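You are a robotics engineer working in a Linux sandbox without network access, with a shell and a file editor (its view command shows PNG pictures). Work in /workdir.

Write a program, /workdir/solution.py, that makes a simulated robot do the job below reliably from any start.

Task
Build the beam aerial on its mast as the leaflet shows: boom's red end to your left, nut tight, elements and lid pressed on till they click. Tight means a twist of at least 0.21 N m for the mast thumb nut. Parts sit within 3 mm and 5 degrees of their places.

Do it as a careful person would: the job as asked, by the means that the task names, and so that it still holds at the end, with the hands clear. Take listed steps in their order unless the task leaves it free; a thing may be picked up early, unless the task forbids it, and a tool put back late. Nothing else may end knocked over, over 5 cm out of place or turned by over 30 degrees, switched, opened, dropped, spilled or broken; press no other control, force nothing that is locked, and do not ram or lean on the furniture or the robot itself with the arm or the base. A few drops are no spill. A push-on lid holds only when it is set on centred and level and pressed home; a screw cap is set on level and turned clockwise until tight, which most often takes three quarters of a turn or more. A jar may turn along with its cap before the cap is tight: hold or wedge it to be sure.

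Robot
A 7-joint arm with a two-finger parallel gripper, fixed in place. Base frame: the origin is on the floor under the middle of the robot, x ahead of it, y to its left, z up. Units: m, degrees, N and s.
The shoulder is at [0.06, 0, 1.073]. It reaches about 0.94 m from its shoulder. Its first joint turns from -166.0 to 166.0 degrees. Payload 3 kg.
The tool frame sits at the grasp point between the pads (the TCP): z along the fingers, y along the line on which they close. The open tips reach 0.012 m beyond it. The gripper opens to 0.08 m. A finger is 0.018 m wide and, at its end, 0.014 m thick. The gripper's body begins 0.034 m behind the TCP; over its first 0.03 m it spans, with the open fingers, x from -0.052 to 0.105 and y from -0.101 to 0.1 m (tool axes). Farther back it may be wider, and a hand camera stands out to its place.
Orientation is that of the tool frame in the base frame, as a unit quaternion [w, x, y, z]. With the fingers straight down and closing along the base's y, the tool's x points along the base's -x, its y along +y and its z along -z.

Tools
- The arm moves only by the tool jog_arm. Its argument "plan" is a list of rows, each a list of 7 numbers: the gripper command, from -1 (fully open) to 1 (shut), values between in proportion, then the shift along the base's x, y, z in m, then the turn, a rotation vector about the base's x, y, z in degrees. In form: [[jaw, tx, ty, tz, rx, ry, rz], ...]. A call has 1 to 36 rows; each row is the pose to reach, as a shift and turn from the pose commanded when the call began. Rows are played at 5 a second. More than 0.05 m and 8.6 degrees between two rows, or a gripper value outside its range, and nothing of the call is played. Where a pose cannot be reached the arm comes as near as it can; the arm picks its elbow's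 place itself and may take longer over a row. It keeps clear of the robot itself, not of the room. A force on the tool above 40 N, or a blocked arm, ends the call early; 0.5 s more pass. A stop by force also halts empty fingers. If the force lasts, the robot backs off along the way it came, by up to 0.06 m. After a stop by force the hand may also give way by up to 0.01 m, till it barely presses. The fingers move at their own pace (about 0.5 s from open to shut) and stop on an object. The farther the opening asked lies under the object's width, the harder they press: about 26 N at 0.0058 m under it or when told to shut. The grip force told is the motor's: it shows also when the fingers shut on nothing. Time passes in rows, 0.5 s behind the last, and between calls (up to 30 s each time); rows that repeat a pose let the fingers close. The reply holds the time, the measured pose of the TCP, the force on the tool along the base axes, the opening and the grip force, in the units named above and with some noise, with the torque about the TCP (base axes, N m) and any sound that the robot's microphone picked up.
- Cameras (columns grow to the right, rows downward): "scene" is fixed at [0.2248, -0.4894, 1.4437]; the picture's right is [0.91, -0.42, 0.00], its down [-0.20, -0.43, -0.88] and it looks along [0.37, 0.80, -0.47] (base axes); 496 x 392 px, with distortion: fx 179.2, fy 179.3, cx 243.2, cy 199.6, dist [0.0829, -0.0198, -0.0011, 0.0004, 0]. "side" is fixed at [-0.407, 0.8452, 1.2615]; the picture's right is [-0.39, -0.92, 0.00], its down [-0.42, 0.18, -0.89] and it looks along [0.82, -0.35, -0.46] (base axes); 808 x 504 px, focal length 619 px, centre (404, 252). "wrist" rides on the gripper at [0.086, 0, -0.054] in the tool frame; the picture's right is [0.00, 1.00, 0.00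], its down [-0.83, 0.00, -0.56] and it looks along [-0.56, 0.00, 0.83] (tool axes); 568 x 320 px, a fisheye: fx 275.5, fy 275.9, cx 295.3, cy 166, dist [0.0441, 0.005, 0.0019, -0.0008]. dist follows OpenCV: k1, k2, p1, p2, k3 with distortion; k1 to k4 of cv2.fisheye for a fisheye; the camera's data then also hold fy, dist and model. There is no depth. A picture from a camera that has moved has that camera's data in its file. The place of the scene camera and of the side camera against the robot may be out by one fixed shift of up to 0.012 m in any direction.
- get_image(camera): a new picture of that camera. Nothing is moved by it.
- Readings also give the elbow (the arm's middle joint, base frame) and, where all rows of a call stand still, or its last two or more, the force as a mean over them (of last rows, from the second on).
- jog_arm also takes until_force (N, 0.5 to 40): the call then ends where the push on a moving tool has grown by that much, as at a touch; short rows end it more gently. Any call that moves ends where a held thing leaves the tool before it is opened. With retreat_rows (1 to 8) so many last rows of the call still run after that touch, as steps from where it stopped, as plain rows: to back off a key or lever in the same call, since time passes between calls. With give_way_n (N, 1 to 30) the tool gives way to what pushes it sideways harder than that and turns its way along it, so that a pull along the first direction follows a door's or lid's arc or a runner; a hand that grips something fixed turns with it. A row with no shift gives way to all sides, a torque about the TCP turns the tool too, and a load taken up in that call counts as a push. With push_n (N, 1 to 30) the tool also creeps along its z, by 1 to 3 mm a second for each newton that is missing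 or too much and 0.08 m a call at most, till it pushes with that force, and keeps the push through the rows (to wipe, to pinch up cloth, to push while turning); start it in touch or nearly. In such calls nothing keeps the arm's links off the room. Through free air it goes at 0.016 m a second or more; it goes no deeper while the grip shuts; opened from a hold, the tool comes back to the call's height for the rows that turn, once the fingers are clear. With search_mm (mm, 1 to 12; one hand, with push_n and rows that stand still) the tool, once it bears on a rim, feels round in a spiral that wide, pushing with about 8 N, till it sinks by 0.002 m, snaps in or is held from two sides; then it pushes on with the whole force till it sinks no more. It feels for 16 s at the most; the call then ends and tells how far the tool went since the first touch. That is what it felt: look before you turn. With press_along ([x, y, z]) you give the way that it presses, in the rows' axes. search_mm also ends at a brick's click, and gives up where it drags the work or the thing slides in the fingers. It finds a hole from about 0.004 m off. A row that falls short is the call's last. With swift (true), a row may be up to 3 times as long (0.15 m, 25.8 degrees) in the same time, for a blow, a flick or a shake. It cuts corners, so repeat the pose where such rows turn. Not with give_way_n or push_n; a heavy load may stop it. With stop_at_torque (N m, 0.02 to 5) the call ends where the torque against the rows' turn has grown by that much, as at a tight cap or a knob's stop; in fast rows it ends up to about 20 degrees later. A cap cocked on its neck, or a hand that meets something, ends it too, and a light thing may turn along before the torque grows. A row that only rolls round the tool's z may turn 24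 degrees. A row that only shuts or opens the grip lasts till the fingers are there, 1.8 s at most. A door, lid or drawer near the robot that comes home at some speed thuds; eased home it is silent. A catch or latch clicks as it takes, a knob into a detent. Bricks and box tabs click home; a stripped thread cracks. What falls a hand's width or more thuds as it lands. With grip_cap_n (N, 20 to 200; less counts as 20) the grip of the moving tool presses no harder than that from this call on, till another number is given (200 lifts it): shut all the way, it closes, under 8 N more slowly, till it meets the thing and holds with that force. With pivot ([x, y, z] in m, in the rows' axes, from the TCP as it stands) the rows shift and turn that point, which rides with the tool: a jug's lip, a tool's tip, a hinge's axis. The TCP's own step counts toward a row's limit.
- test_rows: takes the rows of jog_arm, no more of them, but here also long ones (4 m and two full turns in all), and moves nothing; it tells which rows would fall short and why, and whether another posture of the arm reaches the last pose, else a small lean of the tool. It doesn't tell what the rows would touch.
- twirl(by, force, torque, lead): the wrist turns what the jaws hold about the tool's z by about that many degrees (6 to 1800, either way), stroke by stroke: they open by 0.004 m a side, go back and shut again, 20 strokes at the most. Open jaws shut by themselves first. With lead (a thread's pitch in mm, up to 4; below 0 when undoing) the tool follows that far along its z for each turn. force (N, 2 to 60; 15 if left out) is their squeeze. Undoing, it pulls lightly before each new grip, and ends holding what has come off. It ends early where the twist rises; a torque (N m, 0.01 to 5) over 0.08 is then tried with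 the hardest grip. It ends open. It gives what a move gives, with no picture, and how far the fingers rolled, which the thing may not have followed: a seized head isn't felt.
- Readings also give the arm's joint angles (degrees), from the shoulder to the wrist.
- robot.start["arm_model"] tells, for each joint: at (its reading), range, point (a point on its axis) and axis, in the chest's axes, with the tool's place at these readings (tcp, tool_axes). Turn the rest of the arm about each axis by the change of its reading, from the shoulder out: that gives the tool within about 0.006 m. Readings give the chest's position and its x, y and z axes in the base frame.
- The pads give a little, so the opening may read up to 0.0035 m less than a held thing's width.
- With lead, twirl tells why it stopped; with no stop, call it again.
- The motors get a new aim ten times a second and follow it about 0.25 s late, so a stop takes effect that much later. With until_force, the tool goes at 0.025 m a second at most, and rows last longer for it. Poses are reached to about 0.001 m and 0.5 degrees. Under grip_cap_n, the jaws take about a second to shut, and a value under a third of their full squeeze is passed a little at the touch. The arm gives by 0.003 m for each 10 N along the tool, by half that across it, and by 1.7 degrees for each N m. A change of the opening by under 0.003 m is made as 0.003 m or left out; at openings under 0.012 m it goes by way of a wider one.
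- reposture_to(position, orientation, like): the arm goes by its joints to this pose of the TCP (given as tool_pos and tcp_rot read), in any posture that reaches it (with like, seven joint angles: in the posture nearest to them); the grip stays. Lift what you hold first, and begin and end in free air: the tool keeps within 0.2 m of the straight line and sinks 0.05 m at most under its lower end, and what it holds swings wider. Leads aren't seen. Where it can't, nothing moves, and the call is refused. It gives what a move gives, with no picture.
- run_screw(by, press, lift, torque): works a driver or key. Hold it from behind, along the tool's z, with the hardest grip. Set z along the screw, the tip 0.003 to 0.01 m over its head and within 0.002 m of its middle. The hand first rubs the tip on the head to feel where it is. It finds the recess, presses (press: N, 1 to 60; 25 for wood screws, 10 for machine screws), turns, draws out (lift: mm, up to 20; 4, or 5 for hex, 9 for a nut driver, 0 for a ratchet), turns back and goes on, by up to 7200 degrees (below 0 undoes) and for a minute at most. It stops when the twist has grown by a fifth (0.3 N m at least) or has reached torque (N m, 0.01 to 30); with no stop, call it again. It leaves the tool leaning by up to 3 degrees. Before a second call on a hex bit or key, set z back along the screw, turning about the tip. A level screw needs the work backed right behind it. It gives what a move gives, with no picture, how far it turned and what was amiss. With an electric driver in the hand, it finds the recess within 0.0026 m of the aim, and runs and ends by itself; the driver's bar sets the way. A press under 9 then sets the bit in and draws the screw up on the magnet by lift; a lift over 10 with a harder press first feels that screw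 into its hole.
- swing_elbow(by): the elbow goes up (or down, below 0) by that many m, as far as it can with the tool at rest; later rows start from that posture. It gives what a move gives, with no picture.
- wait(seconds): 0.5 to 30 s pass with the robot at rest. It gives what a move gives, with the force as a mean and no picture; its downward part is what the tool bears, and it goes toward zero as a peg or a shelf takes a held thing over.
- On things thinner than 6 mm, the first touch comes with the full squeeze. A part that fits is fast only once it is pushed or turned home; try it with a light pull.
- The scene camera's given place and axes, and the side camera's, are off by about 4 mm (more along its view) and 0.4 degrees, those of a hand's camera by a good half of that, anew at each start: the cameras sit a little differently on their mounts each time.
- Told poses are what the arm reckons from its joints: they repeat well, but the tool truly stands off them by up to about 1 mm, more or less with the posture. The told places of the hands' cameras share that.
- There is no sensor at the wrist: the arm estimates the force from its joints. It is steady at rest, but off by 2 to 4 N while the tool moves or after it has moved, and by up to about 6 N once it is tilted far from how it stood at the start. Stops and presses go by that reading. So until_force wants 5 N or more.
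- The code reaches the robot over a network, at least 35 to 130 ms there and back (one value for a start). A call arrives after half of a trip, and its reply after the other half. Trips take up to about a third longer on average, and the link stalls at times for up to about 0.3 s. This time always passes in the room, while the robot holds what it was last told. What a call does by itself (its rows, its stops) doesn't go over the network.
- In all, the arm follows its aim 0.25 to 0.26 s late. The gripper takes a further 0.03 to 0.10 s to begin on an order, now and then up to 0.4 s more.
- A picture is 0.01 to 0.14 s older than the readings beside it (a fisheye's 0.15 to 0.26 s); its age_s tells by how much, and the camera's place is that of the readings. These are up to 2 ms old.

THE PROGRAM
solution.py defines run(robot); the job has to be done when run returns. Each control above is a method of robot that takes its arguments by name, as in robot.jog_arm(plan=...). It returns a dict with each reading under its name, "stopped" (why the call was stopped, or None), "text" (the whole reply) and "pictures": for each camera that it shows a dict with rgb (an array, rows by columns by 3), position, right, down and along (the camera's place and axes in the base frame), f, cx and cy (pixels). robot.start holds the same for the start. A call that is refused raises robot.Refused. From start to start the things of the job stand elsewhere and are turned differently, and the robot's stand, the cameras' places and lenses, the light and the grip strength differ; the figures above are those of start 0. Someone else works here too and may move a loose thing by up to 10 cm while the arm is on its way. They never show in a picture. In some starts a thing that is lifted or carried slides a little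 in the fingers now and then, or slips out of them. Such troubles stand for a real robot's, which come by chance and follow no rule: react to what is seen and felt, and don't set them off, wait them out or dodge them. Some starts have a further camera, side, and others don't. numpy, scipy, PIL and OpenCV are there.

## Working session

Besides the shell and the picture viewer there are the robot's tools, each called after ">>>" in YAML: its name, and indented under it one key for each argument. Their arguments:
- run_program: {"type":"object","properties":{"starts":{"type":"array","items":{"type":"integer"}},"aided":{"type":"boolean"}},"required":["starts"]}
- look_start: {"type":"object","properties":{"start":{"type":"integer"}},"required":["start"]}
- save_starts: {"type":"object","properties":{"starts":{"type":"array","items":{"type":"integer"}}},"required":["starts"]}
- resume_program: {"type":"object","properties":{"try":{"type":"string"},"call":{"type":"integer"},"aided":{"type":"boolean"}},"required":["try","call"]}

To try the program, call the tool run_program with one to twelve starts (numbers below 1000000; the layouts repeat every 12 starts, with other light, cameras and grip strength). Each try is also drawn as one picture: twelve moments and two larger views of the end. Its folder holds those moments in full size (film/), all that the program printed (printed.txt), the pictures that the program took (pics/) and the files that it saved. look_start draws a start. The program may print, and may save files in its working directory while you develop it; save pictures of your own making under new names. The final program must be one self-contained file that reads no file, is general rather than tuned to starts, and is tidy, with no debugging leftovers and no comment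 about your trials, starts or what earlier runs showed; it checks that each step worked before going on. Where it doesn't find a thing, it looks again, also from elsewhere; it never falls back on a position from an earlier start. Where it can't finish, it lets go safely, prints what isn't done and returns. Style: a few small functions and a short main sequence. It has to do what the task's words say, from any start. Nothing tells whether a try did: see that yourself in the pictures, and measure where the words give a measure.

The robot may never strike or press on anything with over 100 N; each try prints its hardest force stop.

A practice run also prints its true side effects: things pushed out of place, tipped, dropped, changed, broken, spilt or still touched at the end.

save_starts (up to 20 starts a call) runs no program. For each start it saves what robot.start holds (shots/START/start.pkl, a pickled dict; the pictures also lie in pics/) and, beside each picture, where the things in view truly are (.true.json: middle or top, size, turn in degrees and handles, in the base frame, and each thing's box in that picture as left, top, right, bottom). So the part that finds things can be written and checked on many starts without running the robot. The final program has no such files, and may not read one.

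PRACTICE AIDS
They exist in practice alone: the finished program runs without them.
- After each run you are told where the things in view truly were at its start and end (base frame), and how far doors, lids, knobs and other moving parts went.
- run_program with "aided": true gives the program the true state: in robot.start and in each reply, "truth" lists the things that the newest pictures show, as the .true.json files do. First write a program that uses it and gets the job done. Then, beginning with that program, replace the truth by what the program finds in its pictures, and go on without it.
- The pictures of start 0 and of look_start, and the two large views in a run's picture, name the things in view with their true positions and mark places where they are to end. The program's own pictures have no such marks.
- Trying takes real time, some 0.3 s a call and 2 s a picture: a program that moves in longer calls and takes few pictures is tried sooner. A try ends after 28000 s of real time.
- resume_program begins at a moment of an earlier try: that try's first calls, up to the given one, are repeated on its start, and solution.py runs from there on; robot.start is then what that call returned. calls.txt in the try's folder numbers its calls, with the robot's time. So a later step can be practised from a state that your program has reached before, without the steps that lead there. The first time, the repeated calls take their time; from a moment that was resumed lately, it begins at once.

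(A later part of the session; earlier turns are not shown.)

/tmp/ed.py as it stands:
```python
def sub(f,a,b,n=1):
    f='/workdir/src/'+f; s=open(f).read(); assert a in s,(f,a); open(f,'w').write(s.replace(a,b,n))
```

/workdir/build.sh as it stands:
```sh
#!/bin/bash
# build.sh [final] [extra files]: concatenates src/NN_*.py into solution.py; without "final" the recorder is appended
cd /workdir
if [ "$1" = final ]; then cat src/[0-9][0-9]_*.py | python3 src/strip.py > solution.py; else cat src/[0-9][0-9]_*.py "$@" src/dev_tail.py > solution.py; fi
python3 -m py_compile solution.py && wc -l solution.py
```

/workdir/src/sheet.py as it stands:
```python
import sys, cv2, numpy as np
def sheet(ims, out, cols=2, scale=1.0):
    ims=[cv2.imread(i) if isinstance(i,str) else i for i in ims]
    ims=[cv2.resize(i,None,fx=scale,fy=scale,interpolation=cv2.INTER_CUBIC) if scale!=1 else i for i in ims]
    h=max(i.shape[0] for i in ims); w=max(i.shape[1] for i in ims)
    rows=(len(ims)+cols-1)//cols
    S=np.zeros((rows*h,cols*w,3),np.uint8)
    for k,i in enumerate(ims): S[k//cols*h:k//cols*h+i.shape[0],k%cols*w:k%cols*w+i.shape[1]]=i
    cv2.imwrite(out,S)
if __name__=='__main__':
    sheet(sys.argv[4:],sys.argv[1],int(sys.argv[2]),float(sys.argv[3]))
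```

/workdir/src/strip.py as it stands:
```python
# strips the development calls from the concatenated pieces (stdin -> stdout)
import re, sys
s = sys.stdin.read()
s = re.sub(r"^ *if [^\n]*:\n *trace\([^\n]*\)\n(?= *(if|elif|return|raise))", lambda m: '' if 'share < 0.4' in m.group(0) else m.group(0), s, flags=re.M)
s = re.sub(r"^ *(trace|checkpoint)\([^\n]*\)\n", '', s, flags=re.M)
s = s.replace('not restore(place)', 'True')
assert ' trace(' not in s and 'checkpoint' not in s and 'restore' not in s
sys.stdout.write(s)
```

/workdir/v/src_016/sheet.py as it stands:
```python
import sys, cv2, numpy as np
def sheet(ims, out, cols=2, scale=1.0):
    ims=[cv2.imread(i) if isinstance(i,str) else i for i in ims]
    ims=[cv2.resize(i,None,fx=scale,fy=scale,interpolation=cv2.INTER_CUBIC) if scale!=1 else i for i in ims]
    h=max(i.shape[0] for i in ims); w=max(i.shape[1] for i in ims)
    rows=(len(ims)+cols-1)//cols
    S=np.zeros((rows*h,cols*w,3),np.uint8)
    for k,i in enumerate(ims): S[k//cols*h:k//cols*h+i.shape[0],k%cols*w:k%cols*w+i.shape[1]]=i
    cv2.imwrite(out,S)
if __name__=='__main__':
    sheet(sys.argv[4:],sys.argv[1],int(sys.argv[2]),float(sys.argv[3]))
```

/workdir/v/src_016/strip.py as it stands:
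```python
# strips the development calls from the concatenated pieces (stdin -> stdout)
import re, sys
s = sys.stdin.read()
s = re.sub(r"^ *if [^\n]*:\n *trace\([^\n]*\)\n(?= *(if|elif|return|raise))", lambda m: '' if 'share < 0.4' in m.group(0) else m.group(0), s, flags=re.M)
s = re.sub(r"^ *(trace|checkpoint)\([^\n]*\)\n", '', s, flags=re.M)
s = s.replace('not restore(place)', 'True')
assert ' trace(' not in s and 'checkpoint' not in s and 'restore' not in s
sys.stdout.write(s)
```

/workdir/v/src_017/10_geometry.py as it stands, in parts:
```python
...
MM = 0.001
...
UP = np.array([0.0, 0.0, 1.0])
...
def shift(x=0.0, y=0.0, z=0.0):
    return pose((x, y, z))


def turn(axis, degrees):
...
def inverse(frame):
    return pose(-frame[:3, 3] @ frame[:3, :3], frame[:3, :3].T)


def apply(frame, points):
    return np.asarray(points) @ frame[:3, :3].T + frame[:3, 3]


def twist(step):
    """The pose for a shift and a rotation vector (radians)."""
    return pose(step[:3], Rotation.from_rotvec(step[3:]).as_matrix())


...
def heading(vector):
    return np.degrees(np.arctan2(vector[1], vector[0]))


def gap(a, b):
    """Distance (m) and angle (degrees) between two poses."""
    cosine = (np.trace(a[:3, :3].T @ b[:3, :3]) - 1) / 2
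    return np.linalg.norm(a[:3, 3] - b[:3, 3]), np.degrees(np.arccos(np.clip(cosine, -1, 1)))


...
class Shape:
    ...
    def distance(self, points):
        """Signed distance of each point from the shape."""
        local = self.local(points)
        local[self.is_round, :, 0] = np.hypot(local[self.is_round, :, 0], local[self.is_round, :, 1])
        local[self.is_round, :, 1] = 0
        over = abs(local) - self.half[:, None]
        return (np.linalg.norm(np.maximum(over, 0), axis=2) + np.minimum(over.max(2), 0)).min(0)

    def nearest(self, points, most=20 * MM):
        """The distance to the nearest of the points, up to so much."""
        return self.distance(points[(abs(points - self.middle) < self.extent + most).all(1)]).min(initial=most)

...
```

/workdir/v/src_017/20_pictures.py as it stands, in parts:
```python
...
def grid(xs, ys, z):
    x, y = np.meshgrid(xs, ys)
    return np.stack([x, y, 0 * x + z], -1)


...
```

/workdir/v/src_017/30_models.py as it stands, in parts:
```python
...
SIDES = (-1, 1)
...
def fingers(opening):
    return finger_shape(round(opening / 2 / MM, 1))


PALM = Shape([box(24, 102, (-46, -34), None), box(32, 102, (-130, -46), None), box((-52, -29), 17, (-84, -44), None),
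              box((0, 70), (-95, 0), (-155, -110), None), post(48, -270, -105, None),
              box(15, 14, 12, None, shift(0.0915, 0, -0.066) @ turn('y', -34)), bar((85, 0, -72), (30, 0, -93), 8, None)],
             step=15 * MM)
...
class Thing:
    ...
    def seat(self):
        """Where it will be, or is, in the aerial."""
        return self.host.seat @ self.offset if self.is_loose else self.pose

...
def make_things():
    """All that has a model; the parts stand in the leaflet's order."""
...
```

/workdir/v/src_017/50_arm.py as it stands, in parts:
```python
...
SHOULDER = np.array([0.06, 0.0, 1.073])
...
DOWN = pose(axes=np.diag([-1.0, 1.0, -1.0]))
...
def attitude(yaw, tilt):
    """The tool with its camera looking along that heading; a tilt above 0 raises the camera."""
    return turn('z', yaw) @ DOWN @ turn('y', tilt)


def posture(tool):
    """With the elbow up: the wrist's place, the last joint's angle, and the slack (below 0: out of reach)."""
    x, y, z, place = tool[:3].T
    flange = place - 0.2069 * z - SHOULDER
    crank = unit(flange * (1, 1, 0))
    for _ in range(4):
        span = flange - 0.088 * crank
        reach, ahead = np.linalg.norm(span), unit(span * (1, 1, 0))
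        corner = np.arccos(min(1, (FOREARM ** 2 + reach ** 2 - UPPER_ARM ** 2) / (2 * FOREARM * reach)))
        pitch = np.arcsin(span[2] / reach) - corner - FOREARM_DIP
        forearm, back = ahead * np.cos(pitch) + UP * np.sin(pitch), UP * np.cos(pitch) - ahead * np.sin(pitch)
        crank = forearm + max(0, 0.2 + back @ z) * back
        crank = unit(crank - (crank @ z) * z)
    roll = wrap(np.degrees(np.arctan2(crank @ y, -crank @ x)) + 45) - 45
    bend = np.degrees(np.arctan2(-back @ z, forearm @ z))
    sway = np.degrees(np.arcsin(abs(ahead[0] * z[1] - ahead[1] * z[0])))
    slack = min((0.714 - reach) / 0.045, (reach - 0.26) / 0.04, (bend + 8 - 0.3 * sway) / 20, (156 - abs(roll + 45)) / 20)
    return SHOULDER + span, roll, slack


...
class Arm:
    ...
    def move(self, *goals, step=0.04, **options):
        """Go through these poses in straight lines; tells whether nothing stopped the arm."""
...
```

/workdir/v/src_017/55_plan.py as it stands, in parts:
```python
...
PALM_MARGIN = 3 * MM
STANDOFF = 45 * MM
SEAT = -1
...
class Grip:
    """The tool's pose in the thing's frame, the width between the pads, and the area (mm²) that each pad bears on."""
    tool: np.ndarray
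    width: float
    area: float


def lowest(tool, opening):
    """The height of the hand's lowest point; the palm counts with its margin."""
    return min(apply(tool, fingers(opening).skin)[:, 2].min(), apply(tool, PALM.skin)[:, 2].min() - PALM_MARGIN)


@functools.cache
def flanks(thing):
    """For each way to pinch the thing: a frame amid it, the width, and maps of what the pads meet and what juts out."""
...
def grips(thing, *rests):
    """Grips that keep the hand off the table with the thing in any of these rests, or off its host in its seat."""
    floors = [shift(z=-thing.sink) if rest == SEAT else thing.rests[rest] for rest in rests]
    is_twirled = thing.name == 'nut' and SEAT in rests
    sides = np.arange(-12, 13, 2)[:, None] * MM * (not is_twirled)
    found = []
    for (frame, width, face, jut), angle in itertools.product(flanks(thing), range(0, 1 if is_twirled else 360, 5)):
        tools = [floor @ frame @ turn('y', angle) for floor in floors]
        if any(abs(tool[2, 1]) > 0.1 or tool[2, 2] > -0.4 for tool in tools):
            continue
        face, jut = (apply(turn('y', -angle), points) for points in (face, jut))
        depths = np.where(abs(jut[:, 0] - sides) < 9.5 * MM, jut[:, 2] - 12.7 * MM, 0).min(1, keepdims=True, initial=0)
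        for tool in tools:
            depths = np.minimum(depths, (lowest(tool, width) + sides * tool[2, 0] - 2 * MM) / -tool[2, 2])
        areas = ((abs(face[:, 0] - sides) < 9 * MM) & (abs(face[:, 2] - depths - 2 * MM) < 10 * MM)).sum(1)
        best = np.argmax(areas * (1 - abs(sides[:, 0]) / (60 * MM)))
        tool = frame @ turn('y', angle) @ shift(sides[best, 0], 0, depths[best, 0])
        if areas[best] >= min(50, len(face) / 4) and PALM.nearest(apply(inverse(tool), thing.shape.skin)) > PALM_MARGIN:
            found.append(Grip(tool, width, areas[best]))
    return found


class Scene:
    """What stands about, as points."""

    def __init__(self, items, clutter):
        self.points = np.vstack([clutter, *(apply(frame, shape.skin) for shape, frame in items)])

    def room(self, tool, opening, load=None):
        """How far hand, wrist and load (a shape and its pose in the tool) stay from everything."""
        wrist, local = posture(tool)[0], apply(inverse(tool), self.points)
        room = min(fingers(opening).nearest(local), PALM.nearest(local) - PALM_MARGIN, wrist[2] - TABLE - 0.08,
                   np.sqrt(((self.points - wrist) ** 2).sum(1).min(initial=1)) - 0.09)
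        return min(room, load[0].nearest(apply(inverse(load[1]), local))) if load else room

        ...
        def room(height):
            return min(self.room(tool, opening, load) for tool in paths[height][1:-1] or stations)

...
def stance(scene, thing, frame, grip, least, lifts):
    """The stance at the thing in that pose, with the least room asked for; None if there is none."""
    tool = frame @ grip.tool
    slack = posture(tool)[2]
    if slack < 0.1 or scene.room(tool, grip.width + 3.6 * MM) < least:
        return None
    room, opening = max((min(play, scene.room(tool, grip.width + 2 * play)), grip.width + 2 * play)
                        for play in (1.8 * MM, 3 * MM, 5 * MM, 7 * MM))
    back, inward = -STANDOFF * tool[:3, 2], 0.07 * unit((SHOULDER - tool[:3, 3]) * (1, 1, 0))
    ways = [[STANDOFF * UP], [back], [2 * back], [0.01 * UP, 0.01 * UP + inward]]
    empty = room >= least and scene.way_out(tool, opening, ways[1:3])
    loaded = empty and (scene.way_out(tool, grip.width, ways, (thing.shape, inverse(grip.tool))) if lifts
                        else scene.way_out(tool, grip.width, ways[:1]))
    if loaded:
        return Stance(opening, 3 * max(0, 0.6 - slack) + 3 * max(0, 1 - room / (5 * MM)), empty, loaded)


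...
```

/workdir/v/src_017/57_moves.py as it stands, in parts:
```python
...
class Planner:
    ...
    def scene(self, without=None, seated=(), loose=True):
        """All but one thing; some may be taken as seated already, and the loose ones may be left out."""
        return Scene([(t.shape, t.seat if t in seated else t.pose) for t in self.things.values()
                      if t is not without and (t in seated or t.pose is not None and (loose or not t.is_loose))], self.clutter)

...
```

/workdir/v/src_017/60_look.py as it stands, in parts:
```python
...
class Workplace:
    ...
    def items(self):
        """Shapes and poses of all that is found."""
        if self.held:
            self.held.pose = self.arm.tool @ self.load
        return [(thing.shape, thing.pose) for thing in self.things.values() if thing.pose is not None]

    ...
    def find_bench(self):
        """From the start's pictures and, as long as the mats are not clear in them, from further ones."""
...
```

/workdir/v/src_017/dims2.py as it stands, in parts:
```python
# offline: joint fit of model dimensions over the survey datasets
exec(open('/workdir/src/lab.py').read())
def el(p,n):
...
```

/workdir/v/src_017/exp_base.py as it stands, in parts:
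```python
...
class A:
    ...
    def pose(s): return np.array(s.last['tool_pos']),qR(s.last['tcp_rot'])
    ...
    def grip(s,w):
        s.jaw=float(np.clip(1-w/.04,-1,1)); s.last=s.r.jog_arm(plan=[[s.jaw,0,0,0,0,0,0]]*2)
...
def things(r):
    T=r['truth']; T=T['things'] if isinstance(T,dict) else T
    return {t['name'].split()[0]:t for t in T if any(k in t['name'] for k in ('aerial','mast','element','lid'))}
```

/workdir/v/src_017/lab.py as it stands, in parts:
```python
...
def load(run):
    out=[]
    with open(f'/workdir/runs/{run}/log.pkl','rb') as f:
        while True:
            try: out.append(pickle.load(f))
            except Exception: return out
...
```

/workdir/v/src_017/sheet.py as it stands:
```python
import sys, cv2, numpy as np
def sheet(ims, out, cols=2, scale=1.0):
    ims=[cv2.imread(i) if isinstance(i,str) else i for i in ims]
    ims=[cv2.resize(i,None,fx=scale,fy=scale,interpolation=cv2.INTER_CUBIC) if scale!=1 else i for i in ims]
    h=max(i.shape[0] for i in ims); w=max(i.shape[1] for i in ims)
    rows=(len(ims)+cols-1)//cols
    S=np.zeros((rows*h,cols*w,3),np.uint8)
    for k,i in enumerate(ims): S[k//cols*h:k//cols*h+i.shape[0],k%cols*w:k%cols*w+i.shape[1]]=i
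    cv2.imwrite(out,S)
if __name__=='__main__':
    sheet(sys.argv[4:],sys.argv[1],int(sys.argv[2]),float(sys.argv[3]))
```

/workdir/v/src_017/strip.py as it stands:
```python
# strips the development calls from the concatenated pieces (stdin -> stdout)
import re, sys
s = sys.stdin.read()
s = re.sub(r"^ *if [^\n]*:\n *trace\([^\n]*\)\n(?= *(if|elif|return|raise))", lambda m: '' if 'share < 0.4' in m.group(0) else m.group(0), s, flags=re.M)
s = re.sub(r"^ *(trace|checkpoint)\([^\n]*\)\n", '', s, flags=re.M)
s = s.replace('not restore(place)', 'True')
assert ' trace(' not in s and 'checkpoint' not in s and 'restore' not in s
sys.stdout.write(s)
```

```bash
cd /workdir && grep ' find ' runs/01[67]_*/trace.txt | awk '$5<0.45' | cut -c6-130
```

```text
016_start0/trace.txt:24 36 find black 0.25 [269.4 646.2 740. ][  0.    0.  134.7]
016_start0/trace.txt:24 36 find yellow 0.26 [355.3 530.5 749.8][-90.8  52.3  90.8]
016_start0/trace.txt:24 36 find green 0.29 [310.3 778.4 740. ][ -0.   -0.  -49.9]
016_start0/trace.txt:24 36 find blue 0.32 [424.8 632.5 740. ][ -0.   -0.  -40.1]
016_start0/trace.txt:24 36 find purple 0.32 [333.6 622.  740. ][ -0.   -0.  117.8]
016_start3/trace.txt:24 35 find black 0.35 [375.8 534.3 740. ][ -0.    0.  -42.7]
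016_start3/trace.txt:24 35 find yellow 0.39 [460.  472.  749.8][ 25.3  87.4 -25.3]
016_start3/trace.txt:24 35 find green 0.36 [353.8 627.  740. ][  0.   -0.  -22.5]
016_start3/trace.txt:24 35 find purple 0.43 [412.  494.7 740. ][ -0.   -0.  132.6]
016_start4/trace.txt:24 37 find purple 0.41 [302.5 511.3 740. ][ -0.    0.  -28.1]
016_start4/trace.txt:423 872 find lid 0.41 [588.  235.9 755.8][-37.7  84.1  37.7]
016_start4/trace.txt:449 914 find lid 0.37 [585.  237.7 755.8][-38.5  83.9  38.5]
016_start4/trace.txt:475 956 find lid 0.36 [667.1 315.  740. ][-0.   0.  73.6]
016_start4/trace.txt:501 998 find lid 0.40 [587.5 236.1 755.8][-38.   84.1  38. ]
016_start7/trace.txt:24 38 find black 0.39 [317.1 479.9 740. ][-0.  -0.   4.1]
017_start13/trace.txt:24 35 find black 0.40 [251.2 636.5 740. ][ -0.    0.  -33.7]
017_start14/trace.txt:24 36 find black 0.27 [239. 602. 740.][ -0.   -0.  137.3]
017_start14/trace.txt:24 36 find red 0.39 [449.6 308.9 749.8][-52.9  78.3  52.9]
017_start14/trace.txt:24 36 find orange 0.44 [ 72.7 719.  749.8][-8.3 89.7  8.3]
017_start14/trace.txt:24 36 find yellow 0.38 [358.1 580.5 740. ][  0.    0.  128.1]
017_start14/trace.txt:24 36 find green 0.31 [231.9 731.2 749.8][ 10.2  89.6 -10.2]
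017_start14/trace.txt:24 36 find blue 0.40 [477.2 438.1 749.8][ 109.5   30.8 -109.5]
017_start14/trace.txt:24 36 find purple 0.29 [262.2 554.8 740. ][  0.    0.  131.6]
017_start16/trace.txt:24 36 find black 0.35 [310.1 610.  773.6][162.  -78.4   0. ]
017_start16/trace.txt:24 36 find yellow 0.39 [389.7 513.6 740. ][ -0.   0. -36.]
017_start16/trace.txt:24 36 find green 0.41 [223.5 651.1 749.8][ 44.9  81.6 -44.9]
017_start23/trace.txt:429 933 find leaflet 0.38 [744.1 493.4 740.9][  0.    0.  -27.4]
017_start6/trace.txt:24 35 find black 0.40 [467.  349.6 740. ][ -0.   -0.  -39.1]
017_start6/trace.txt:24 35 find red 0.36 [798.  129.  749.8][-72.8  67.   72.8]
017_start9/trace.txt:24 35 find black 0.35 [339.3 744.  740. ][ -0.   -0.  -35.3]
017_start9/trace.txt:24 35 find red 0.44 [542.6 370.4 749.8][ 88.9  54.1 -88.9]
017_start9/trace.txt:24 35 find yellow 0.40 [273.1 606.2 740. ][ -0.   -0.  128.3]
017_start9/trace.txt:24 35 find blue 0.34 [537.9 517.5 740. ][  0.    0.  112.5]
017_start9/trace.txt:24 35 find purple 0.40 [365.5 560.5 749.8][ 36.1  84.6 -36.1]
```

```bash
cd /workdir && export OMP_NUM_THREADS=1 OPENBLAS_NUM_THREADS=1 && python3 - <<'EOF'
exec(open('/tmp/ed.py').read())
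s=open('/workdir/src/55_plan.py').read()
a=s.index('@functools.cache\ndef flanks'); b=s.index('class Scene:')
new='''def handles(thing, is_rough):
    """Where the thing is pinched, as middles and half sizes: by its body, and in a rough grip also by its far ends."""
    shape = thing.shape
    body = np.r_[shape.half[0, :2], (shape.half[0, 2] + shape.centres[0, 2]) / 2]
    if thing.name == 'boom':
        return [((s * x * MM, 0, body[2]), body) for s in SIDES for x in ((30, 90) if is_rough else (30,))]
    rods = [solid for solid in shape.solids if solid.paint == 'brass' and is_rough][:1]
    return [((0, 0, body[2]), body)] + [
        ((0, s * (rod.half[2] - 12 * MM), rod.frame[2, 3]), (abs(rod.frame[0, 3]) + rod.half[0], 1, rod.half[0]))
        for rod in rods for s in SIDES]


@functools.cache
def flanks(thing, is_rough):
    """For each way to pinch the thing: a frame amid it, the width, and maps of what the pads meet and what juts out."""
    plane = grid(*[np.arange(-29.5, 30) * MM] * 2, 0).reshape(-1, 3)[:, (0, 2, 1)]
    ways = [turn('z', a) for a in range(0, 360, 90 if thing.symmetry else 30)] + [turn('x', a) for a in (-90, 90)]
    found = []
    for way, (middle, size) in itertools.product(ways, handles(thing, is_rough)):
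        frame = pose(middle) @ way @ DOWN
        half = np.linalg.norm(frame[:3, 1] * size)
        inner, outer = (np.array([thing.shape.distance(apply(frame, plane + (0, s * (half + out), 0))) for s in SIDES])
                        for out in (-0.5 * MM, 2.5 * MM))
        if half < 30 * MM:
            found.append((frame, 2 * half, plane[inner.max(0) < 0], plane[outer.min(0) < 0.7 * MM]))
    return found


@functools.cache
def grips(thing, *rests, is_rough=False):
    """Grips that keep the hand off the table with the thing in any of these rests, or off its host in its seat.

    Rough grips take the thing by a side or an end; they serve to fetch it out of a tight place.
    """
    floors = [shift(z=-thing.sink) if rest == SEAT else thing.rests[rest] for rest in rests]
    is_twirled = thing.name == 'nut' and SEAT in rests
    sides = np.arange(-14, 15, 2)[:, None] * MM * (not is_twirled)
    angles = range(0, 1 if is_twirled else 360, 10 if is_rough else 5)
    found = []
    for (frame, width, face, jut), angle in itertools.product(flanks(thing, is_rough), angles):
        tools = [floor @ frame @ turn('y', angle) for floor in floors]
        if any(abs(tool[2, 1]) > 0.1 or tool[2, 2] > -0.4 for tool in tools):
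            continue
        face, jut = (apply(turn('y', -angle), points) for points in (face, jut))
        depths = np.where(abs(jut[:, 0] - sides) < 9.5 * MM, jut[:, 2] - 12.7 * MM, 0).min(1, keepdims=True, initial=0)
        for tool in tools:
            depths = np.minimum(depths, (lowest(tool, width) + sides * tool[2, 0] - 2 * MM) / -tool[2, 2])
        areas = ((abs(face[:, 0] - sides) < 9 * MM) & (abs(face[:, 2] - depths - 2 * MM) < 10 * MM)).sum(1)
        enough = np.flatnonzero(areas >= np.clip(len(face) / 4, 20, 50))
        best = enough[np.argsort(areas[enough] * (abs(sides[enough, 0]) / (60 * MM) - 1))[:1]]
        for i in {*best, *enough[:1], *enough[-1:]} if is_rough else best:
            tool = frame @ turn('y', angle) @ shift(sides[i, 0], 0, depths[i, 0])
            if PALM.nearest(apply(inverse(tool), thing.shape.skin)) > PALM_MARGIN:
                found.append(Grip(tool, width, areas[i]))
    return found


'''
open('/workdir/src/55_plan.py','w').write(s[:a]+new+s[b:])
sub('55_plan.py','''    ways = [[STANDOFF * UP], [back], [2 * back], [0.01 * UP, 0.01 * UP + inward]]
''','''    ways = [[STANDOFF * UP], [back], [2 * back]]
    ways += [[0.01 * UP, 0.01 * UP + far * apply(turn('z', yaw), inward)] for far in (1, 2) for yaw in (0, -45, 45, -90, 90)]
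''')
EOF
cat > /tmp/cov.py <<'EOF'
exec(open('/workdir/src/lab.py').read())
# coverage: a part lying at random near the finished aerial
rng=np.random.default_rng(0)
i=int(sys.argv[1])
bench,M,cast,P,H=pickle.load(open(f'/workdir/v/world{i}.pkl','rb')); things=make_things()
for n,T in P.items(): things[n].pose=T
if things['mast'].pose[:3,0]@bench[:3,0]<0: things['mast'].pose=things['mast'].pose@turn('z',180)
for name,rest in [(a.split(':')[0],int(a.split(':')[1])) for a in sys.argv[2:]]:
    th=things[name]; pl=Planner(things,bench,H); k=pl.todo.index(th)
    sc=pl.scene(th,pl.todo[:k],loose=False)
    t0=time.time(); G=grips(th,rest); R=grips(th,rest,is_rough=True); print(name,rest,len(G),len(R),round(time.time()-t0,1))
    for y in (0.06,0.03,0,-0.02,-.04,-.06,-.08,-.10,-.12):
        row=''
        for x in np.arange(-.24,.25,.02):
            T=bench@shift(x,y)@turn('z',rng.uniform(0,360))@th.rests[rest]
            if th.shape.nearest(apply(inverse(T),sc.points))<1*MM: row+=' '; continue
            ok=lambda gs:any(stance(sc,th,T,g,.5*MM,True) for g in gs)
            row+='#' if ok(G) else 'r' if ok(R) else '.'
        print('%5.2f'%y,row)
    print(round(time.time()-t0))
EOF
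python3 /tmp/cov.py 0 lid:0 nut:0 > /tmp/o1 2>&1 & python3 /tmp/cov.py 0 green:0 green:1 > /tmp/o2 2>&1; wait; cat /tmp/o1 /tmp/o2
```

```text
lid 0 68 108 0.1
 0.06 ............ ...........r
 0.03 ..........     ......r..r
 0.00 ..........      .....r###
-0.02 ...r......     ......r###
-0.04 ##.#r......    ......####
-0.06 #.##r...r#..........#.r##
-0.08 #..####rr#.r######r######
-0.10 #########################
-0.12 #########################
33
nut 0 228 324 0.2
 0.06 .....................####
 0.03 ...........    .......###
 0.00 ...r.rr...     .....r.###
-0.02 .#####.##r     ..rrrrr###
-0.04 ###########   r##########
-0.06 #########################
-0.08 #########################
-0.10 #########################
-0.12 #########################
28
green 0 80 124 0.2
 0.06 ... ....................r
 0.03 ...........    ......r..#
 0.00 ..........     ......####
-0.02 ...r......     ......r###
-0.04 ##.#r..r...   #....######
-0.06 #.###...r#.....#....#####
-0.08 #..####r##r.#############
-0.10 ###########r#############
-0.12 #########################
29
green 1 76 108 0.0
 0.06 ............ ..........rr
 0.03 .......... .   .......r##
 0.00 ..........      ......###
-0.02 ...r......     .....#r###
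-0.04 ..#.........   .rr..#####
-0.06 #..##.#.....rr.##.r#.####
-0.08 #..#####..r.######r######
-0.10 ########r################
-0.12 #########################
29
```

```bash
cd /workdir && export OMP_NUM_THREADS=1 OPENBLAS_NUM_THREADS=1 && cat > /tmp/env.py <<'EOF'
exec(open('/workdir/src/lab.py').read())
for i in map(int,sys.argv[1:]):
    bench,M,cast,P,H=pickle.load(open(f'/workdir/v/world{i}.pkl','rb')); things=make_things()
    for n,T in P.items(): things[n].pose=T
    if things['mast'].pose[:3,0]@bench[:3,0]<0: things['mast'].pose=things['mast'].pose@turn('z',180)
    th=things['lid']; pl=Planner(things,bench,H); sc=pl.scene(th,pl.todo[:-1],loose=False)
    print('world',i,'shoulder',apply(inverse(bench),SHOULDER))
    for x in (-.18,-.13,-.08,-.03,0,.06,.12,.18):
        res=[]
        for yaw in (0,-30,30,-60,60,180,150,210):
            for tilt in range(-70,71,10):
                A=attitude(heading(bench[:3,1])+yaw,tilt); z=2*MM-lowest(A,.03)
                if apply(A,fingers(.03).skin)[:,2].min()+z>6*MM: continue
                best=None
                for y in np.arange(-.14,.04,.01):
                    T=pose(apply(bench,(x,y,z)))@A
                    if posture(T)[2]<.1 or sc.room(T,.03)<1*MM: 
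                        if best is not None: break
                    else: best=apply(inverse(bench)@T,(0,0,.008))[1]
                if best is not None: res.append((round(best*1e3),yaw,tilt))
        print(x,sorted(res)[::-1][:5])
EOF
python3 /tmp/env.py 0 3 > /tmp/o1 2>&1 & python3 /tmp/env.py 6 11 > /tmp/o2 2>&1; wait; cat /tmp/o1 /tmp/o2
```

```text
world 0 shoulder [ 0.242 -0.737  0.333]
-0.18 [(-35, 150, 50), (-55, 180, 40), (-56, 150, 40), (-66, 180, 30), (-67, 150, 30)]
-0.13 [(-65, 150, 50), (-66, 180, 30), (-86, 150, 40), (-86, 0, -30), (-97, 180, 20)]
-0.08 [(-66, 180, 30), (-77, 180, 20), (-86, 0, -30), (-87, 210, 30), (-87, 30, -30)]
-0.03 [(-66, 180, 30), (-76, 0, -30), (-77, 180, 20), (-87, 0, -20), (-99, 0, -10)]
0 [(-56, 180, 30), (-56, 0, -30), (-67, 180, 20), (-67, 0, -20), (-79, 0, -10)]
0.06 [(-56, 180, 30), (-67, 180, 20), (-87, 0, -20), (-97, 150, 30), (-97, -30, -30)]
0.12 [(-67, 180, 20), (-77, 0, -20), (-89, 0, -10), (-97, 150, 30), (-97, -30, -30)]
0.18 [(-67, 180, 20), (-68, 60, -30), (-77, 0, -20), (-78, 30, -20), (-79, 30, -10)]
world 3 shoulder [ 0.063 -0.738  0.333]
-0.18 [(-46, 150, 40), (-56, 180, 30), (-57, 150, 30), (-67, 180, 20), (-78, 150, 20)]
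-0.13 [(-56, 180, 30), (-87, 180, 20), (-87, 150, 30), (-87, 0, -20), (-87, -30, -30)]
-0.08 [(-67, 180, 20), (-87, 0, -20), (-88, 30, -20), (-99, 30, -10), (-99, 0, -10)]
-0.03 [(-67, 180, 20), (-87, 0, -20), (-99, 0, -10), (-108, 150, 20), (-108, 30, -20)]
0 [(-67, 180, 20), (-67, 0, -20), (-79, 0, -10), (-90, 0, 0), (-101, 0, 10)]
0.06 [(-67, 180, 20), (-87, 0, -20), (-88, 150, 20), (-88, -30, -20), (-89, -30, -10)]
0.12 [(-67, 180, 20), (-77, 0, -20), (-87, 210, 30), (-87, 30, -30), (-89, 0, -10)]
0.18 [(-57, 210, 30), (-68, 210, 20), (-68, 60, -30), (-77, 30, -30), (-77, 0, -20)]
world 6 shoulder [-0.1   -0.655  0.333]
-0.18 [(-108, 150, 20), (-118, -30, -20), (-129, 30, -10), (-129, 0, -10), (-129, -30, -10)]
-0.13 [(-119, 0, -10), (-130, 0, 0), (-139, 30, -10), (-139, -30, -10), (-140, 30, 0)]
-0.08 [(-108, 30, -20), (-119, 30, -10), (-119, 0, -10), (-128, 60, -30), (-130, 30, 0)]
-0.03 [(-109, 0, -10), (-118, 210, 20), (-118, 30, -20), (-120, 0, 0), (-129, 150, 10)]
0 [(-89, 0, -10), (-110, 0, 0), (-118, 210, 20), (-118, 30, -20), (-119, 180, 10)]
0.06 [(-77, 0, -20), (-89, 0, -10), (-99, -30, -10), (-100, 0, 0), (-108, 210, 20)]
0.12 [(-87, 210, 30), (-87, 30, -30), (-87, 0, -20), (-98, 210, 20), (-98, 30, -20)]
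0.18 [(-36, 210, 40), (-47, 210, 30), (-58, 210, 20), (-77, 30, -30), (-77, 0, -20)]
world 11 shoulder [ 0.063 -0.688  0.333]
-0.18 [(-46, 150, 40), (-57, 150, 30), (-67, 180, 20), (-78, 150, 20), (-97, 0, -20)]
-0.13 [(-87, 180, 20), (-87, 150, 30), (-87, 0, -20), (-87, -30, -30), (-98, 150, 20)]
-0.08 [(-67, 180, 20), (-87, 0, -20), (-88, 30, -20), (-99, 30, -10), (-99, 0, -10)]
-0.03 [(-67, 180, 20), (-87, 0, -20), (-99, 0, -10), (-108, 150, 20), (-108, 30, -20)]
0 [(-67, 180, 20), (-67, 0, -20), (-79, 0, -10), (-90, 0, 0), (-101, 0, 10)]
0.06 [(-67, 180, 20), (-87, 0, -20), (-88, 150, 20), (-88, -30, -20), (-89, -30, -10)]
0.12 [(-67, 180, 20), (-87, 0, -20), (-89, 0, -10), (-98, 210, 20), (-98, 30, -20)]
0.18 [(-57, 210, 30), (-68, 210, 20), (-68, 60, -30), (-77, 0, -20), (-79, 60, -20)]
```

```bash
cd /workdir && export OMP_NUM_THREADS=1 OPENBLAS_NUM_THREADS=1 && python3 - <<'EOF'
import pickle,numpy as np
s=pickle.load(open('/workdir/shots/0/start.pkl','rb')) if __import__('os').path.exists('/workdir/shots/0/start.pkl') else None
print(s['arm_model'])
EOF
grep -l test_rows runs/*/calls.txt | head; cat > /tmp/x_lean.py <<'EOF'

def build(place):
    arm = place.arm
    place.find_bench()
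    b = place.bench
    print('shoulder', apply(inverse(b), SHOULDER) * 1e3)
    for x, y, yaw in ((0, -0.1, 180), (-0.15, -0.1, 180), (0.15, -0.1, 180), (0.0, -0.1, 210), (0, -0.1, 150)):
        at = lambda tilt, z=0.14: pose(apply(b, (x, y, z))) @ attitude(heading(b[:3, 1]) + yaw, tilt)
        arm.move(at(0, 0.2))
        for tilt in (20, 35, 45, 55, 62):
            ok = arm.move(at(tilt), at(tilt))
            d, a = gap(arm.tool, at(tilt))
            print(x, yaw, tilt, 'slack %.2f' % posture(at(tilt))[2], 'err %.1f %.1f' % (d * 1e3, a), np.array(arm.reply['joint angles']).round(), np.array(arm.reply['elbow']) * 1e3, (arm.stopped or '')[:60], round(arm.reply['t']))
            if not ok: break
EOF
./build.sh /tmp/x_lean.py
```

```text
{'at': [18.27, -32.67, 1.5, 147.36, 0.85, 65.29, 19.14], 'range': [[-164.0, 164.0], [-99.0, 99.0], [-164.0, 164.0], [6.0, 174.0], [-164.0, 164.0], [-33.0, 179.0], [-209.0, 119.0]], 'point': [[0.06, 0.0, 0.0], [0.06, 0.0, 0.0], [-0.102, -0.0535, 0.266], [-0.0367, -0.0297, 0.3105], [0.3249, 0.0974, 0.225], [0.3249, 0.0974, 0.225], [0.4081, 0.1263, 0.1181]], 'axis': [[0.0, 0.0, 1.0], [-0.3135, 0.9496, 0.0], [-0.5126, -0.1693, 0.8418], [-0.3344, 0.9423, -0.0142], [0.8582, 0.2983, -0.4178], [-0.3286, 0.9445, -0.0006], [0.0004, -0.0005, -1.0]], 'slides': [False, False, False, False, False, False, False], 'tcp': [0.4081, 0.1262, 0.0181], 'tool_axes': [[-1.0, -0.0008, -0.0004], [-0.0008, 1.0, -0.0005], [0.0004, -0.0005, -1.0]]}
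1404 solution.py
```

>>> run_program:
  starts: [0,6]
  aided: true

```text
start 0: the program ran to its end; ended at 52 s after 32 calls; force stops 0; side effects: none; picture: runs/019_start0/film.png
truly, at the start (base frame, m): aerial boom middle [0.25, 0.528, 0.747], turned -45.0 degrees; mast thumb nut middle [0.513, 0.441, 0.747], turned -72.0 degrees; white reflector element middle [0.395, 0.514, 0.753], turned -51.0 degrees; black dipole element middle [0.266, 0.643, 0.757], turned -42.0 degrees; red director element middle [0.441, 0.353, 0.75], turned 104.0 degrees; orange director element middle [0.15, 0.743, 0.75], turned -179.0 degrees; yellow director element middle [0.341, 0.544, 0.753], turned -58.0 degrees; green director element middle [0.305, 0.778, 0.753], turned -53.0 degrees; blue director element middle [0.422, 0.63, 0.753], turned -39.0 degrees; purple director element middle [0.328, 0.619, 0.753], turned -61.0 degrees; dipole lid middle [0.231, 0.841, 0.746], turned -154.0 degrees; swab tube middle [0.544, 0.262, 0.783], turned -35.0 degrees; flux jar middle [0.605, 0.322, 0.764], turned -35.0 degrees
truly, at the end (base frame, m): aerial boom middle [0.25, 0.528, 0.747], turned -45.0 degrees; mast thumb nut middle [0.513, 0.441, 0.747], turned -72.0 degrees; white reflector element middle [0.395, 0.514, 0.753], turned -51.0 degrees; black dipole element middle [0.266, 0.643, 0.757], turned -42.0 degrees; red director element middle [0.441, 0.353, 0.75], turned 104.0 degrees; orange director element middle [0.15, 0.743, 0.75], turned -179.0 degrees; yellow director element middle [0.341, 0.544, 0.753], turned -58.0 degrees; green director element middle [0.305, 0.778, 0.753], turned -53.0 degrees; blue director element middle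 [0.422, 0.63, 0.753], turned -39.0 degrees; purple director element middle [0.328, 0.619, 0.753], turned -61.0 degrees; dipole lid middle [0.231, 0.841, 0.746], turned -154.0 degrees; beam aerial leaflet middle [0.582, 0.844, 0.873], turned -34.0 degrees; blue test plug middle [0.152, 0.879, 0.746], turned -45.0 degrees; blue test lead middle [0.048, 0.812, 0.743]; alcohol bottle middle [0.665, 0.382, 0.789], turned -35.0 degrees; flux jar middle [0.605, 0.322, 0.764], turned -35.0 degrees
0.] [ 128.   227.  1298.1]  11
0 180 45 slack -0.51 err 1.0 0.2 [108.  47. -54. 115. -53. -16. -88.] [  39.  272. 1253.]  12
0 180 55 slack -1.16 err 0.8 0.3 [122.  67. -69. 119. -34. -30. -86.] [ -34.   296.9 1170.1]  13
0 180 62 slack -1.59 err 0.7 0.4 [126.  74. -70. 122. -17. -32. -94.] [ -58.9  298.  1134.1]  14
-0.15 180 20 slack 1.73 err 1.2 0.2 [  77.   41.   -0.   92.  -20.   32. -132.] [ 122.9  263.  1256. ]  18
-0.15 180 35 slack 0.79 err 0.5 0.2 [  90.   41.  -17.   99.  -36.   15. -112.] [  83.1  266.9 1260. ]  20
-0.15 180 45 slack 0.04 err 0.8 0.3 [106.  46. -38. 101. -42.   4. -95.] [  29.9  277.  1243. ]  21
-0.15 180 55 slack -0.70 err 0.7 0.3 [122.  60. -58. 102. -43.  -6. -78.] [ -39.1  287.  1192.9]  22
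-0.15 180 62 slack -1.21 err 1.1 0.5 [129.  72. -69. 104. -38. -11. -71.] [ -77.1  287.9 1142.9]  23
0.15 180 20 slack 1.04 err 1.7 0.2 [  45.   26.    6.  121.  -19.   15. -156.] [ 204.1  154.9 1322. ]  28
0.15 180 35 slack -0.11 err 1.0 0.3 [  68.   29.  -20.  126.  -31.   -9. -139.] [ 170.3  193.  1312. ]  30
0.15 180 45 slack -0.76 err 1.3 0.2 [  85.   37.  -38.  129.  -22.  -26. -139.] [ 131.1  237.  1287. ]  31
0.15 180 55 slack -0.96 err 0.5 5.0 [  78.   36.  -26.  131.   -1.  -32. -160.] [ 146.2  234.  1284.1]  32
0.15 180 62 slack -1.17 err 0.2 12.0 [  78.   36.  -26.  131.   -1.  -32. -159.] [ 146.2  234.  1284.1]  32
0.0 210 20 slack 0.15 err 1.1 0.2 [  46.   32.   18.  112.  -15.   18. -180.] [ 203.9  187.8 1297.9]  37
0.0 210 35 slack -0.28 err 0.8 0.3 [  47.   33.   15.  119.  -18.   -6. -178.] [ 208.   188.9 1294. ]  38
0.0 210 45 slack -0.62 err 0.5 0.5 [  52.   36.    9.  122.  -18.  -21. -177.] [ 203.2  205.1 1282.9]  39
0.0 210 55 slack -1.01 err 2.2 1.2 [  34.   44.   33.  123.    3.  -33. -209.] [ 258.   186.1 1254.2]  40
0.0 210 62 slack -1.16 err 2.6 8.2 [  34.   44.   33.  122.    3.  -32. -209.] [ 258.   186.9 1254. ]  41
0 150 20 slack 1.65 err 1.4 0.3 [ 109.   44.  -46.  106.   24.   32. -138.] [  31.   265.  1261.2]  47
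0 150 35 slack 0.90 err 0.6 0.2 [ 119.   51.  -54.  112.   20.   19. -128.] [ -17.1  272.8 1234.9]  48
0 150 45 slack 0.34 err 0.5 0.2 [ 126.   60.  -60.  114.   21.   14. -122.] [ -57.   277.8 1198.1]  49
0 150 55 slack -0.33 err 0.7 0.5 [ 132.   70.  -65.  115.   21.   10. -115.] [ -92.   278.8 1148.1]  50
0 150 62 slack -0.86 err 0.7 0.2 [ 135.   78.  -68.  115.   21.    8. -110.] [-110.   276.1 1111.1]  52
Not mounted: boom, nut, white, black, red, orange, yellow, green, blue, purple, lid

start 6: the program ran to its end; ended at 14 s after 8 calls; force stops 0; side effects: none; picture: runs/019_start6/film.png
truly, at the start (base frame, m): aerial boom middle [0.398, 0.218, 0.747], turned -42.0 degrees; mast thumb nut middle [0.701, 0.306, 0.747], turned -24.0 degrees; white reflector element middle [0.576, 0.179, 0.753], turned -42.0 degrees; black dipole element middle [0.467, 0.349, 0.757], turned -41.0 degrees; red director element middle [0.801, 0.139, 0.75], turned 96.0 degrees; orange director element middle [0.317, 0.43, 0.75], turned -87.0 degrees; yellow director element middle [0.595, 0.3, 0.753], turned -34.0 degrees; green director element middle [0.412, 0.391, 0.753], turned -50.0 degrees; blue director element middle [0.619, 0.13, 0.753], turned -35.0 degrees; purple director element middle [0.487, 0.281, 0.75], turned 149.0 degrees; dipole lid middle [0.516, 0.622, 0.746], turned -148.0 degrees; blue test plug middle [0.328, 0.56, 0.746], turned -45.0 degrees; blue test lead middle [0.225, 0.494, 0.743]; blue test plug middle [0.292, 0.597, 0.746], turned -45.0 degrees; black test plug middle [0.254, 0.635, 0.746], turned -45.0 degrees; black test lead middle [0.151, 0.568, 0.743]
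truly, at the end (base frame, m): aerial boom middle [0.398, 0.218, 0.747], turned -42.0 degrees; mast thumb nut middle [0.701, 0.306, 0.747], turned -24.0 degrees; white reflector element middle [0.576, 0.179, 0.753], turned -42.0 degrees; black dipole element middle [0.467, 0.349, 0.757], turned -41.0 degrees; red director element middle [0.801, 0.139, 0.75], turned 96.0 degrees; orange director element middle [0.317, 0.43, 0.75], turned -87.0 degrees; yellow director element middle [0.595, 0.3, 0.753], turned -34.0 degrees; green director element middle [0.412, 0.391, 0.753], turned -50.0 degrees; blue director element middle [0.619, 0.13, 0.753], turned -35.0 degrees; purple director element middle [0.487, 0.281, 0.75], turned 149.0 degrees; dipole lid middle [0.516, 0.622, 0.746], turned -148.0 degrees; beam aerial leaflet middle [0.814, 0.461, 0.873], turned -61.0 degrees; blue test plug middle [0.328, 0.56, 0.746], turned -45.0 degrees; alcohol bottle middle [0.841, 0.064, 0.789], turned -35.0 degrees; blue test lead middle [0.225, 0.494, 0.743]; flux jar middle [0.781, 0.004, 0.764], turned -35.0 degrees
shoulder [ -99.9 -655.4  333. ]
0 180 20 slack -0.07 err 0.4 0.3 [  33.   16.    1.  137.   20.    8. -207.] [ 200.1   92.  1353.1]  10
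0 180 35 slack -0.42 err 0.4 0.3 [   1.   22.   32.  143.   11.  -17. -207.] [ 244.1   45.9 1339. ]  11
0 180 45 slack -0.86 err 0.5 0.3 [   0.   27.   29.  145.   -4.  -33. -197.] [ 270.    40.  1320.1]  12
0 180 55 slack -1.05 err 0.5 9.9 [  -2.   28.   31.  145.   -3.  -32. -199.] [ 272.    35.9 1319.1]  13
^^^^^^^^^^^^^^
               for p in path[1:count]), **options)
               ^^^^^^^^^^^^^^^^^^^^^^^^^^^^^^^^^^^
  File "solution.py", line 730, in jog
    self.note(self.robot.jog_arm(plan=[[jaw, *map(float, step)] for step in steps], **options))
              ~~~~~~~~~~~~~~~~~~^^^^^^^^^^^^^^^^^^^^^^^^^^^^^^^^^^^^^^^^^^^^^^^^^^^^^^^^^^^^^^
  File "solution.py", line 1377, in call
    r = getattr(s._r, name)(**k); s._n += 1; s.t = r.get('t', s.t)
           ~~~~~~~~~~~~^^
Refused: the rows must be a list of 1 to 36 entries
```

```bash
cd /workdir && export OMP_NUM_THREADS=1 OPENBLAS_NUM_THREADS=1 && python3 - <<'EOF'
exec(open('/tmp/ed.py').read())
sub('50_arm.py','''    slack = min((0.714 - reach) / 0.045, (reach - 0.26) / 0.04, (bend + 8 - 0.3 * sway) / 20, (156 - abs(roll + 45)) / 20)
''','''    ease = np.interp(bend - 0.3 * sway, (-44, -24, -6, 32), (-1, 0, 0.1, 2))
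    slack = min((0.714 - reach) / 0.045, (reach - 0.26) / 0.04, ease, (156 - abs(roll + 45)) / 20)
''')
sub('55_plan.py','''    """The tool's pose in the thing's frame, the width between the pads, and the area (mm²) that each pad bears on."""
    tool: np.ndarray
    width: float
    area: float
''','''    """The tool's pose in the thing's frame, the width between the pads, and the area (mm²) that each pad bears on.

    Aim and span are pose and width before the jaws shut. They differ from the former in a rough grip,
    which may come at the thing askew, and serves only to fetch it out of a tight place.
    """
    tool: np.ndarray
    width: float
    area: float
    aim: np.ndarray
    span: float
    is_rough: bool
''')
sub('55_plan.py','''in its seat.

    Rough grips take the thing by a side or an end; they serve to fetch it out of a tight place.
    """
''','''in its seat."""
''')
sub('55_plan.py','''        for i in {*best, *enough[:1], *enough[-1:]} if is_rough else best:
            tool = frame @ turn('y', angle) @ shift(sides[i, 0], 0, depths[i, 0])
            if PALM.nearest(apply(inverse(tool), thing.shape.skin)) > PALM_MARGIN:
                found.append(Grip(tool, width, areas[i]))
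''','''        choices = itertools.product({*best, *enough[:1], *enough[-1:]}, range(-45, 46, 15)) if is_rough else zip(best, [0])
        for i, skew in choices:
            tool = frame @ turn('y', angle) @ shift(sides[i, 0], 0, depths[i, 0])
            aim = tool @ twist(np.r_[0, 0, 0, np.radians(skew) * tools[0][2, :3]])
            skin = apply(inverse(aim), thing.shape.skin)
            span = 2 * abs(skin[(abs(skin[:, 0]) < 12 * MM) & (skin[:, 2] < 14 * MM), 1]).max(initial=0) if skew else width
            if span < 60 * MM and PALM.nearest(skin) > PALM_MARGIN:
                found.append(Grip(tool, width, areas[i] * np.cos(np.radians(skew)) ** 2, aim, max(span, width), is_rough))
''')
sub('55_plan.py','''    tool = frame @ grip.tool
    slack = posture(tool)[2]
    if slack < 0.1 or scene.room(tool, grip.width + 3.6 * MM) < least:
        return None
    room, opening = max((min(play, scene.room(tool, grip.width + 2 * play)), grip.width + 2 * play)
''','''    tool, span = (frame @ grip.aim, grip.span) if lifts else (frame @ grip.tool, grip.width)
    slack = posture(tool)[2]
    if slack < (0.02 if grip.is_rough and lifts else 0.1) or scene.room(tool, span + 3.6 * MM) < least:
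        return None
    room, opening = max((min(play, scene.room(tool, span + 2 * play)), span + 2 * play)
''')
EOF
python3 /tmp/cov.py 0 lid:0 nut:0 > /tmp/o1 2>&1 & python3 /tmp/cov.py 0 green:0 green:1 > /tmp/o2 2>&1; wait; cat /tmp/o1 /tmp/o2;python3 /tmp/cov.py 6 lid:0  > /tmp/o1 2>&1 & python3 /tmp/cov.py 6 purple:1 > /tmp/o2 2>&1; wait; cat /tmp/o1 /tmp/o2
```

```text
lid 0 68 584 0.1
 0.06 ............ .........rrr
 0.03 ..........     ......rrrr
 0.00 ..........      .....r###
-0.02 ..rr......     .....rr###
-0.04 ##r#rrrrrr.    rrr.rr####
-0.06 #r##rrrrr#rrrrrrrrrr#rr##
-0.08 #rr####rr#rr######r######
-0.10 #########################
-0.12 #########################
84
nut 0 228 2268 0.3
 0.06 .....................####
 0.03 ...........    .......###
 0.00 .rrrrrrr.r     ...rrrr###
-0.02 r#####r##r     rrrrrrr###
-0.04 ###########   r##########
-0.06 #########################
-0.08 #########################
-0.10 #########################
-0.12 #########################
81
green 0 80 560 0.3
 0.06 ... .................rrrr
 0.03 ...........    ......rrr#
 0.00 ..........     .....r####
-0.02 r.rrr.r...     ..r.rrr###
-0.04 ##r#rrrrr..   #rrrr######
-0.06 #r###rrrr#rrrrr#rrrr#####
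-0.08 #rr####r##rr#############
-0.10 ###########r#############
-0.12 #########################
59
green 1 76 500 0.1
 0.06 ............ .........rrr
 0.03 .......... .   ......rr##
 0.00 ..........      ....rr###
-0.02 ..rr......     .r..r#####
-0.04 ..#rrr.rr.rr   rrrrr#####
-0.06 #rr##.#rrrrrrrr##rr#r####
-0.08 #rr#####rrrr######r######
-0.10 ########r################
-0.12 #########################
60
lid 0 68 584 0.1
 0.06 rrr....................  
 0.03 rrr.......    ........rrr
 0.00 r#r......      .....r###r
-0.02 rr.......      .....r####
-0.04 ##rr......     r.rrr#####
-0.06 ##rrr......   .rrr#######
-0.08 ###rr..rrrrrrrr#rr#######
-0.10 ##rrrrrrrrrrr############
-0.12 #####r####rr#############
177
purple 1 76 500 0.2
 0.06 rrr................ . .rr
 0.03 r..........   ........rrr
 0.00 rr.......      .....####r
-0.02 rr........    ....rrr####
-0.04 #r#........   ...rr######
-0.06 ##r.........rr.rr##r#####
-0.08 ###rr...rr..rrrrr########
-0.10 ##r#rr.r#rrrr############
-0.12 ###r######rr#############
169
```

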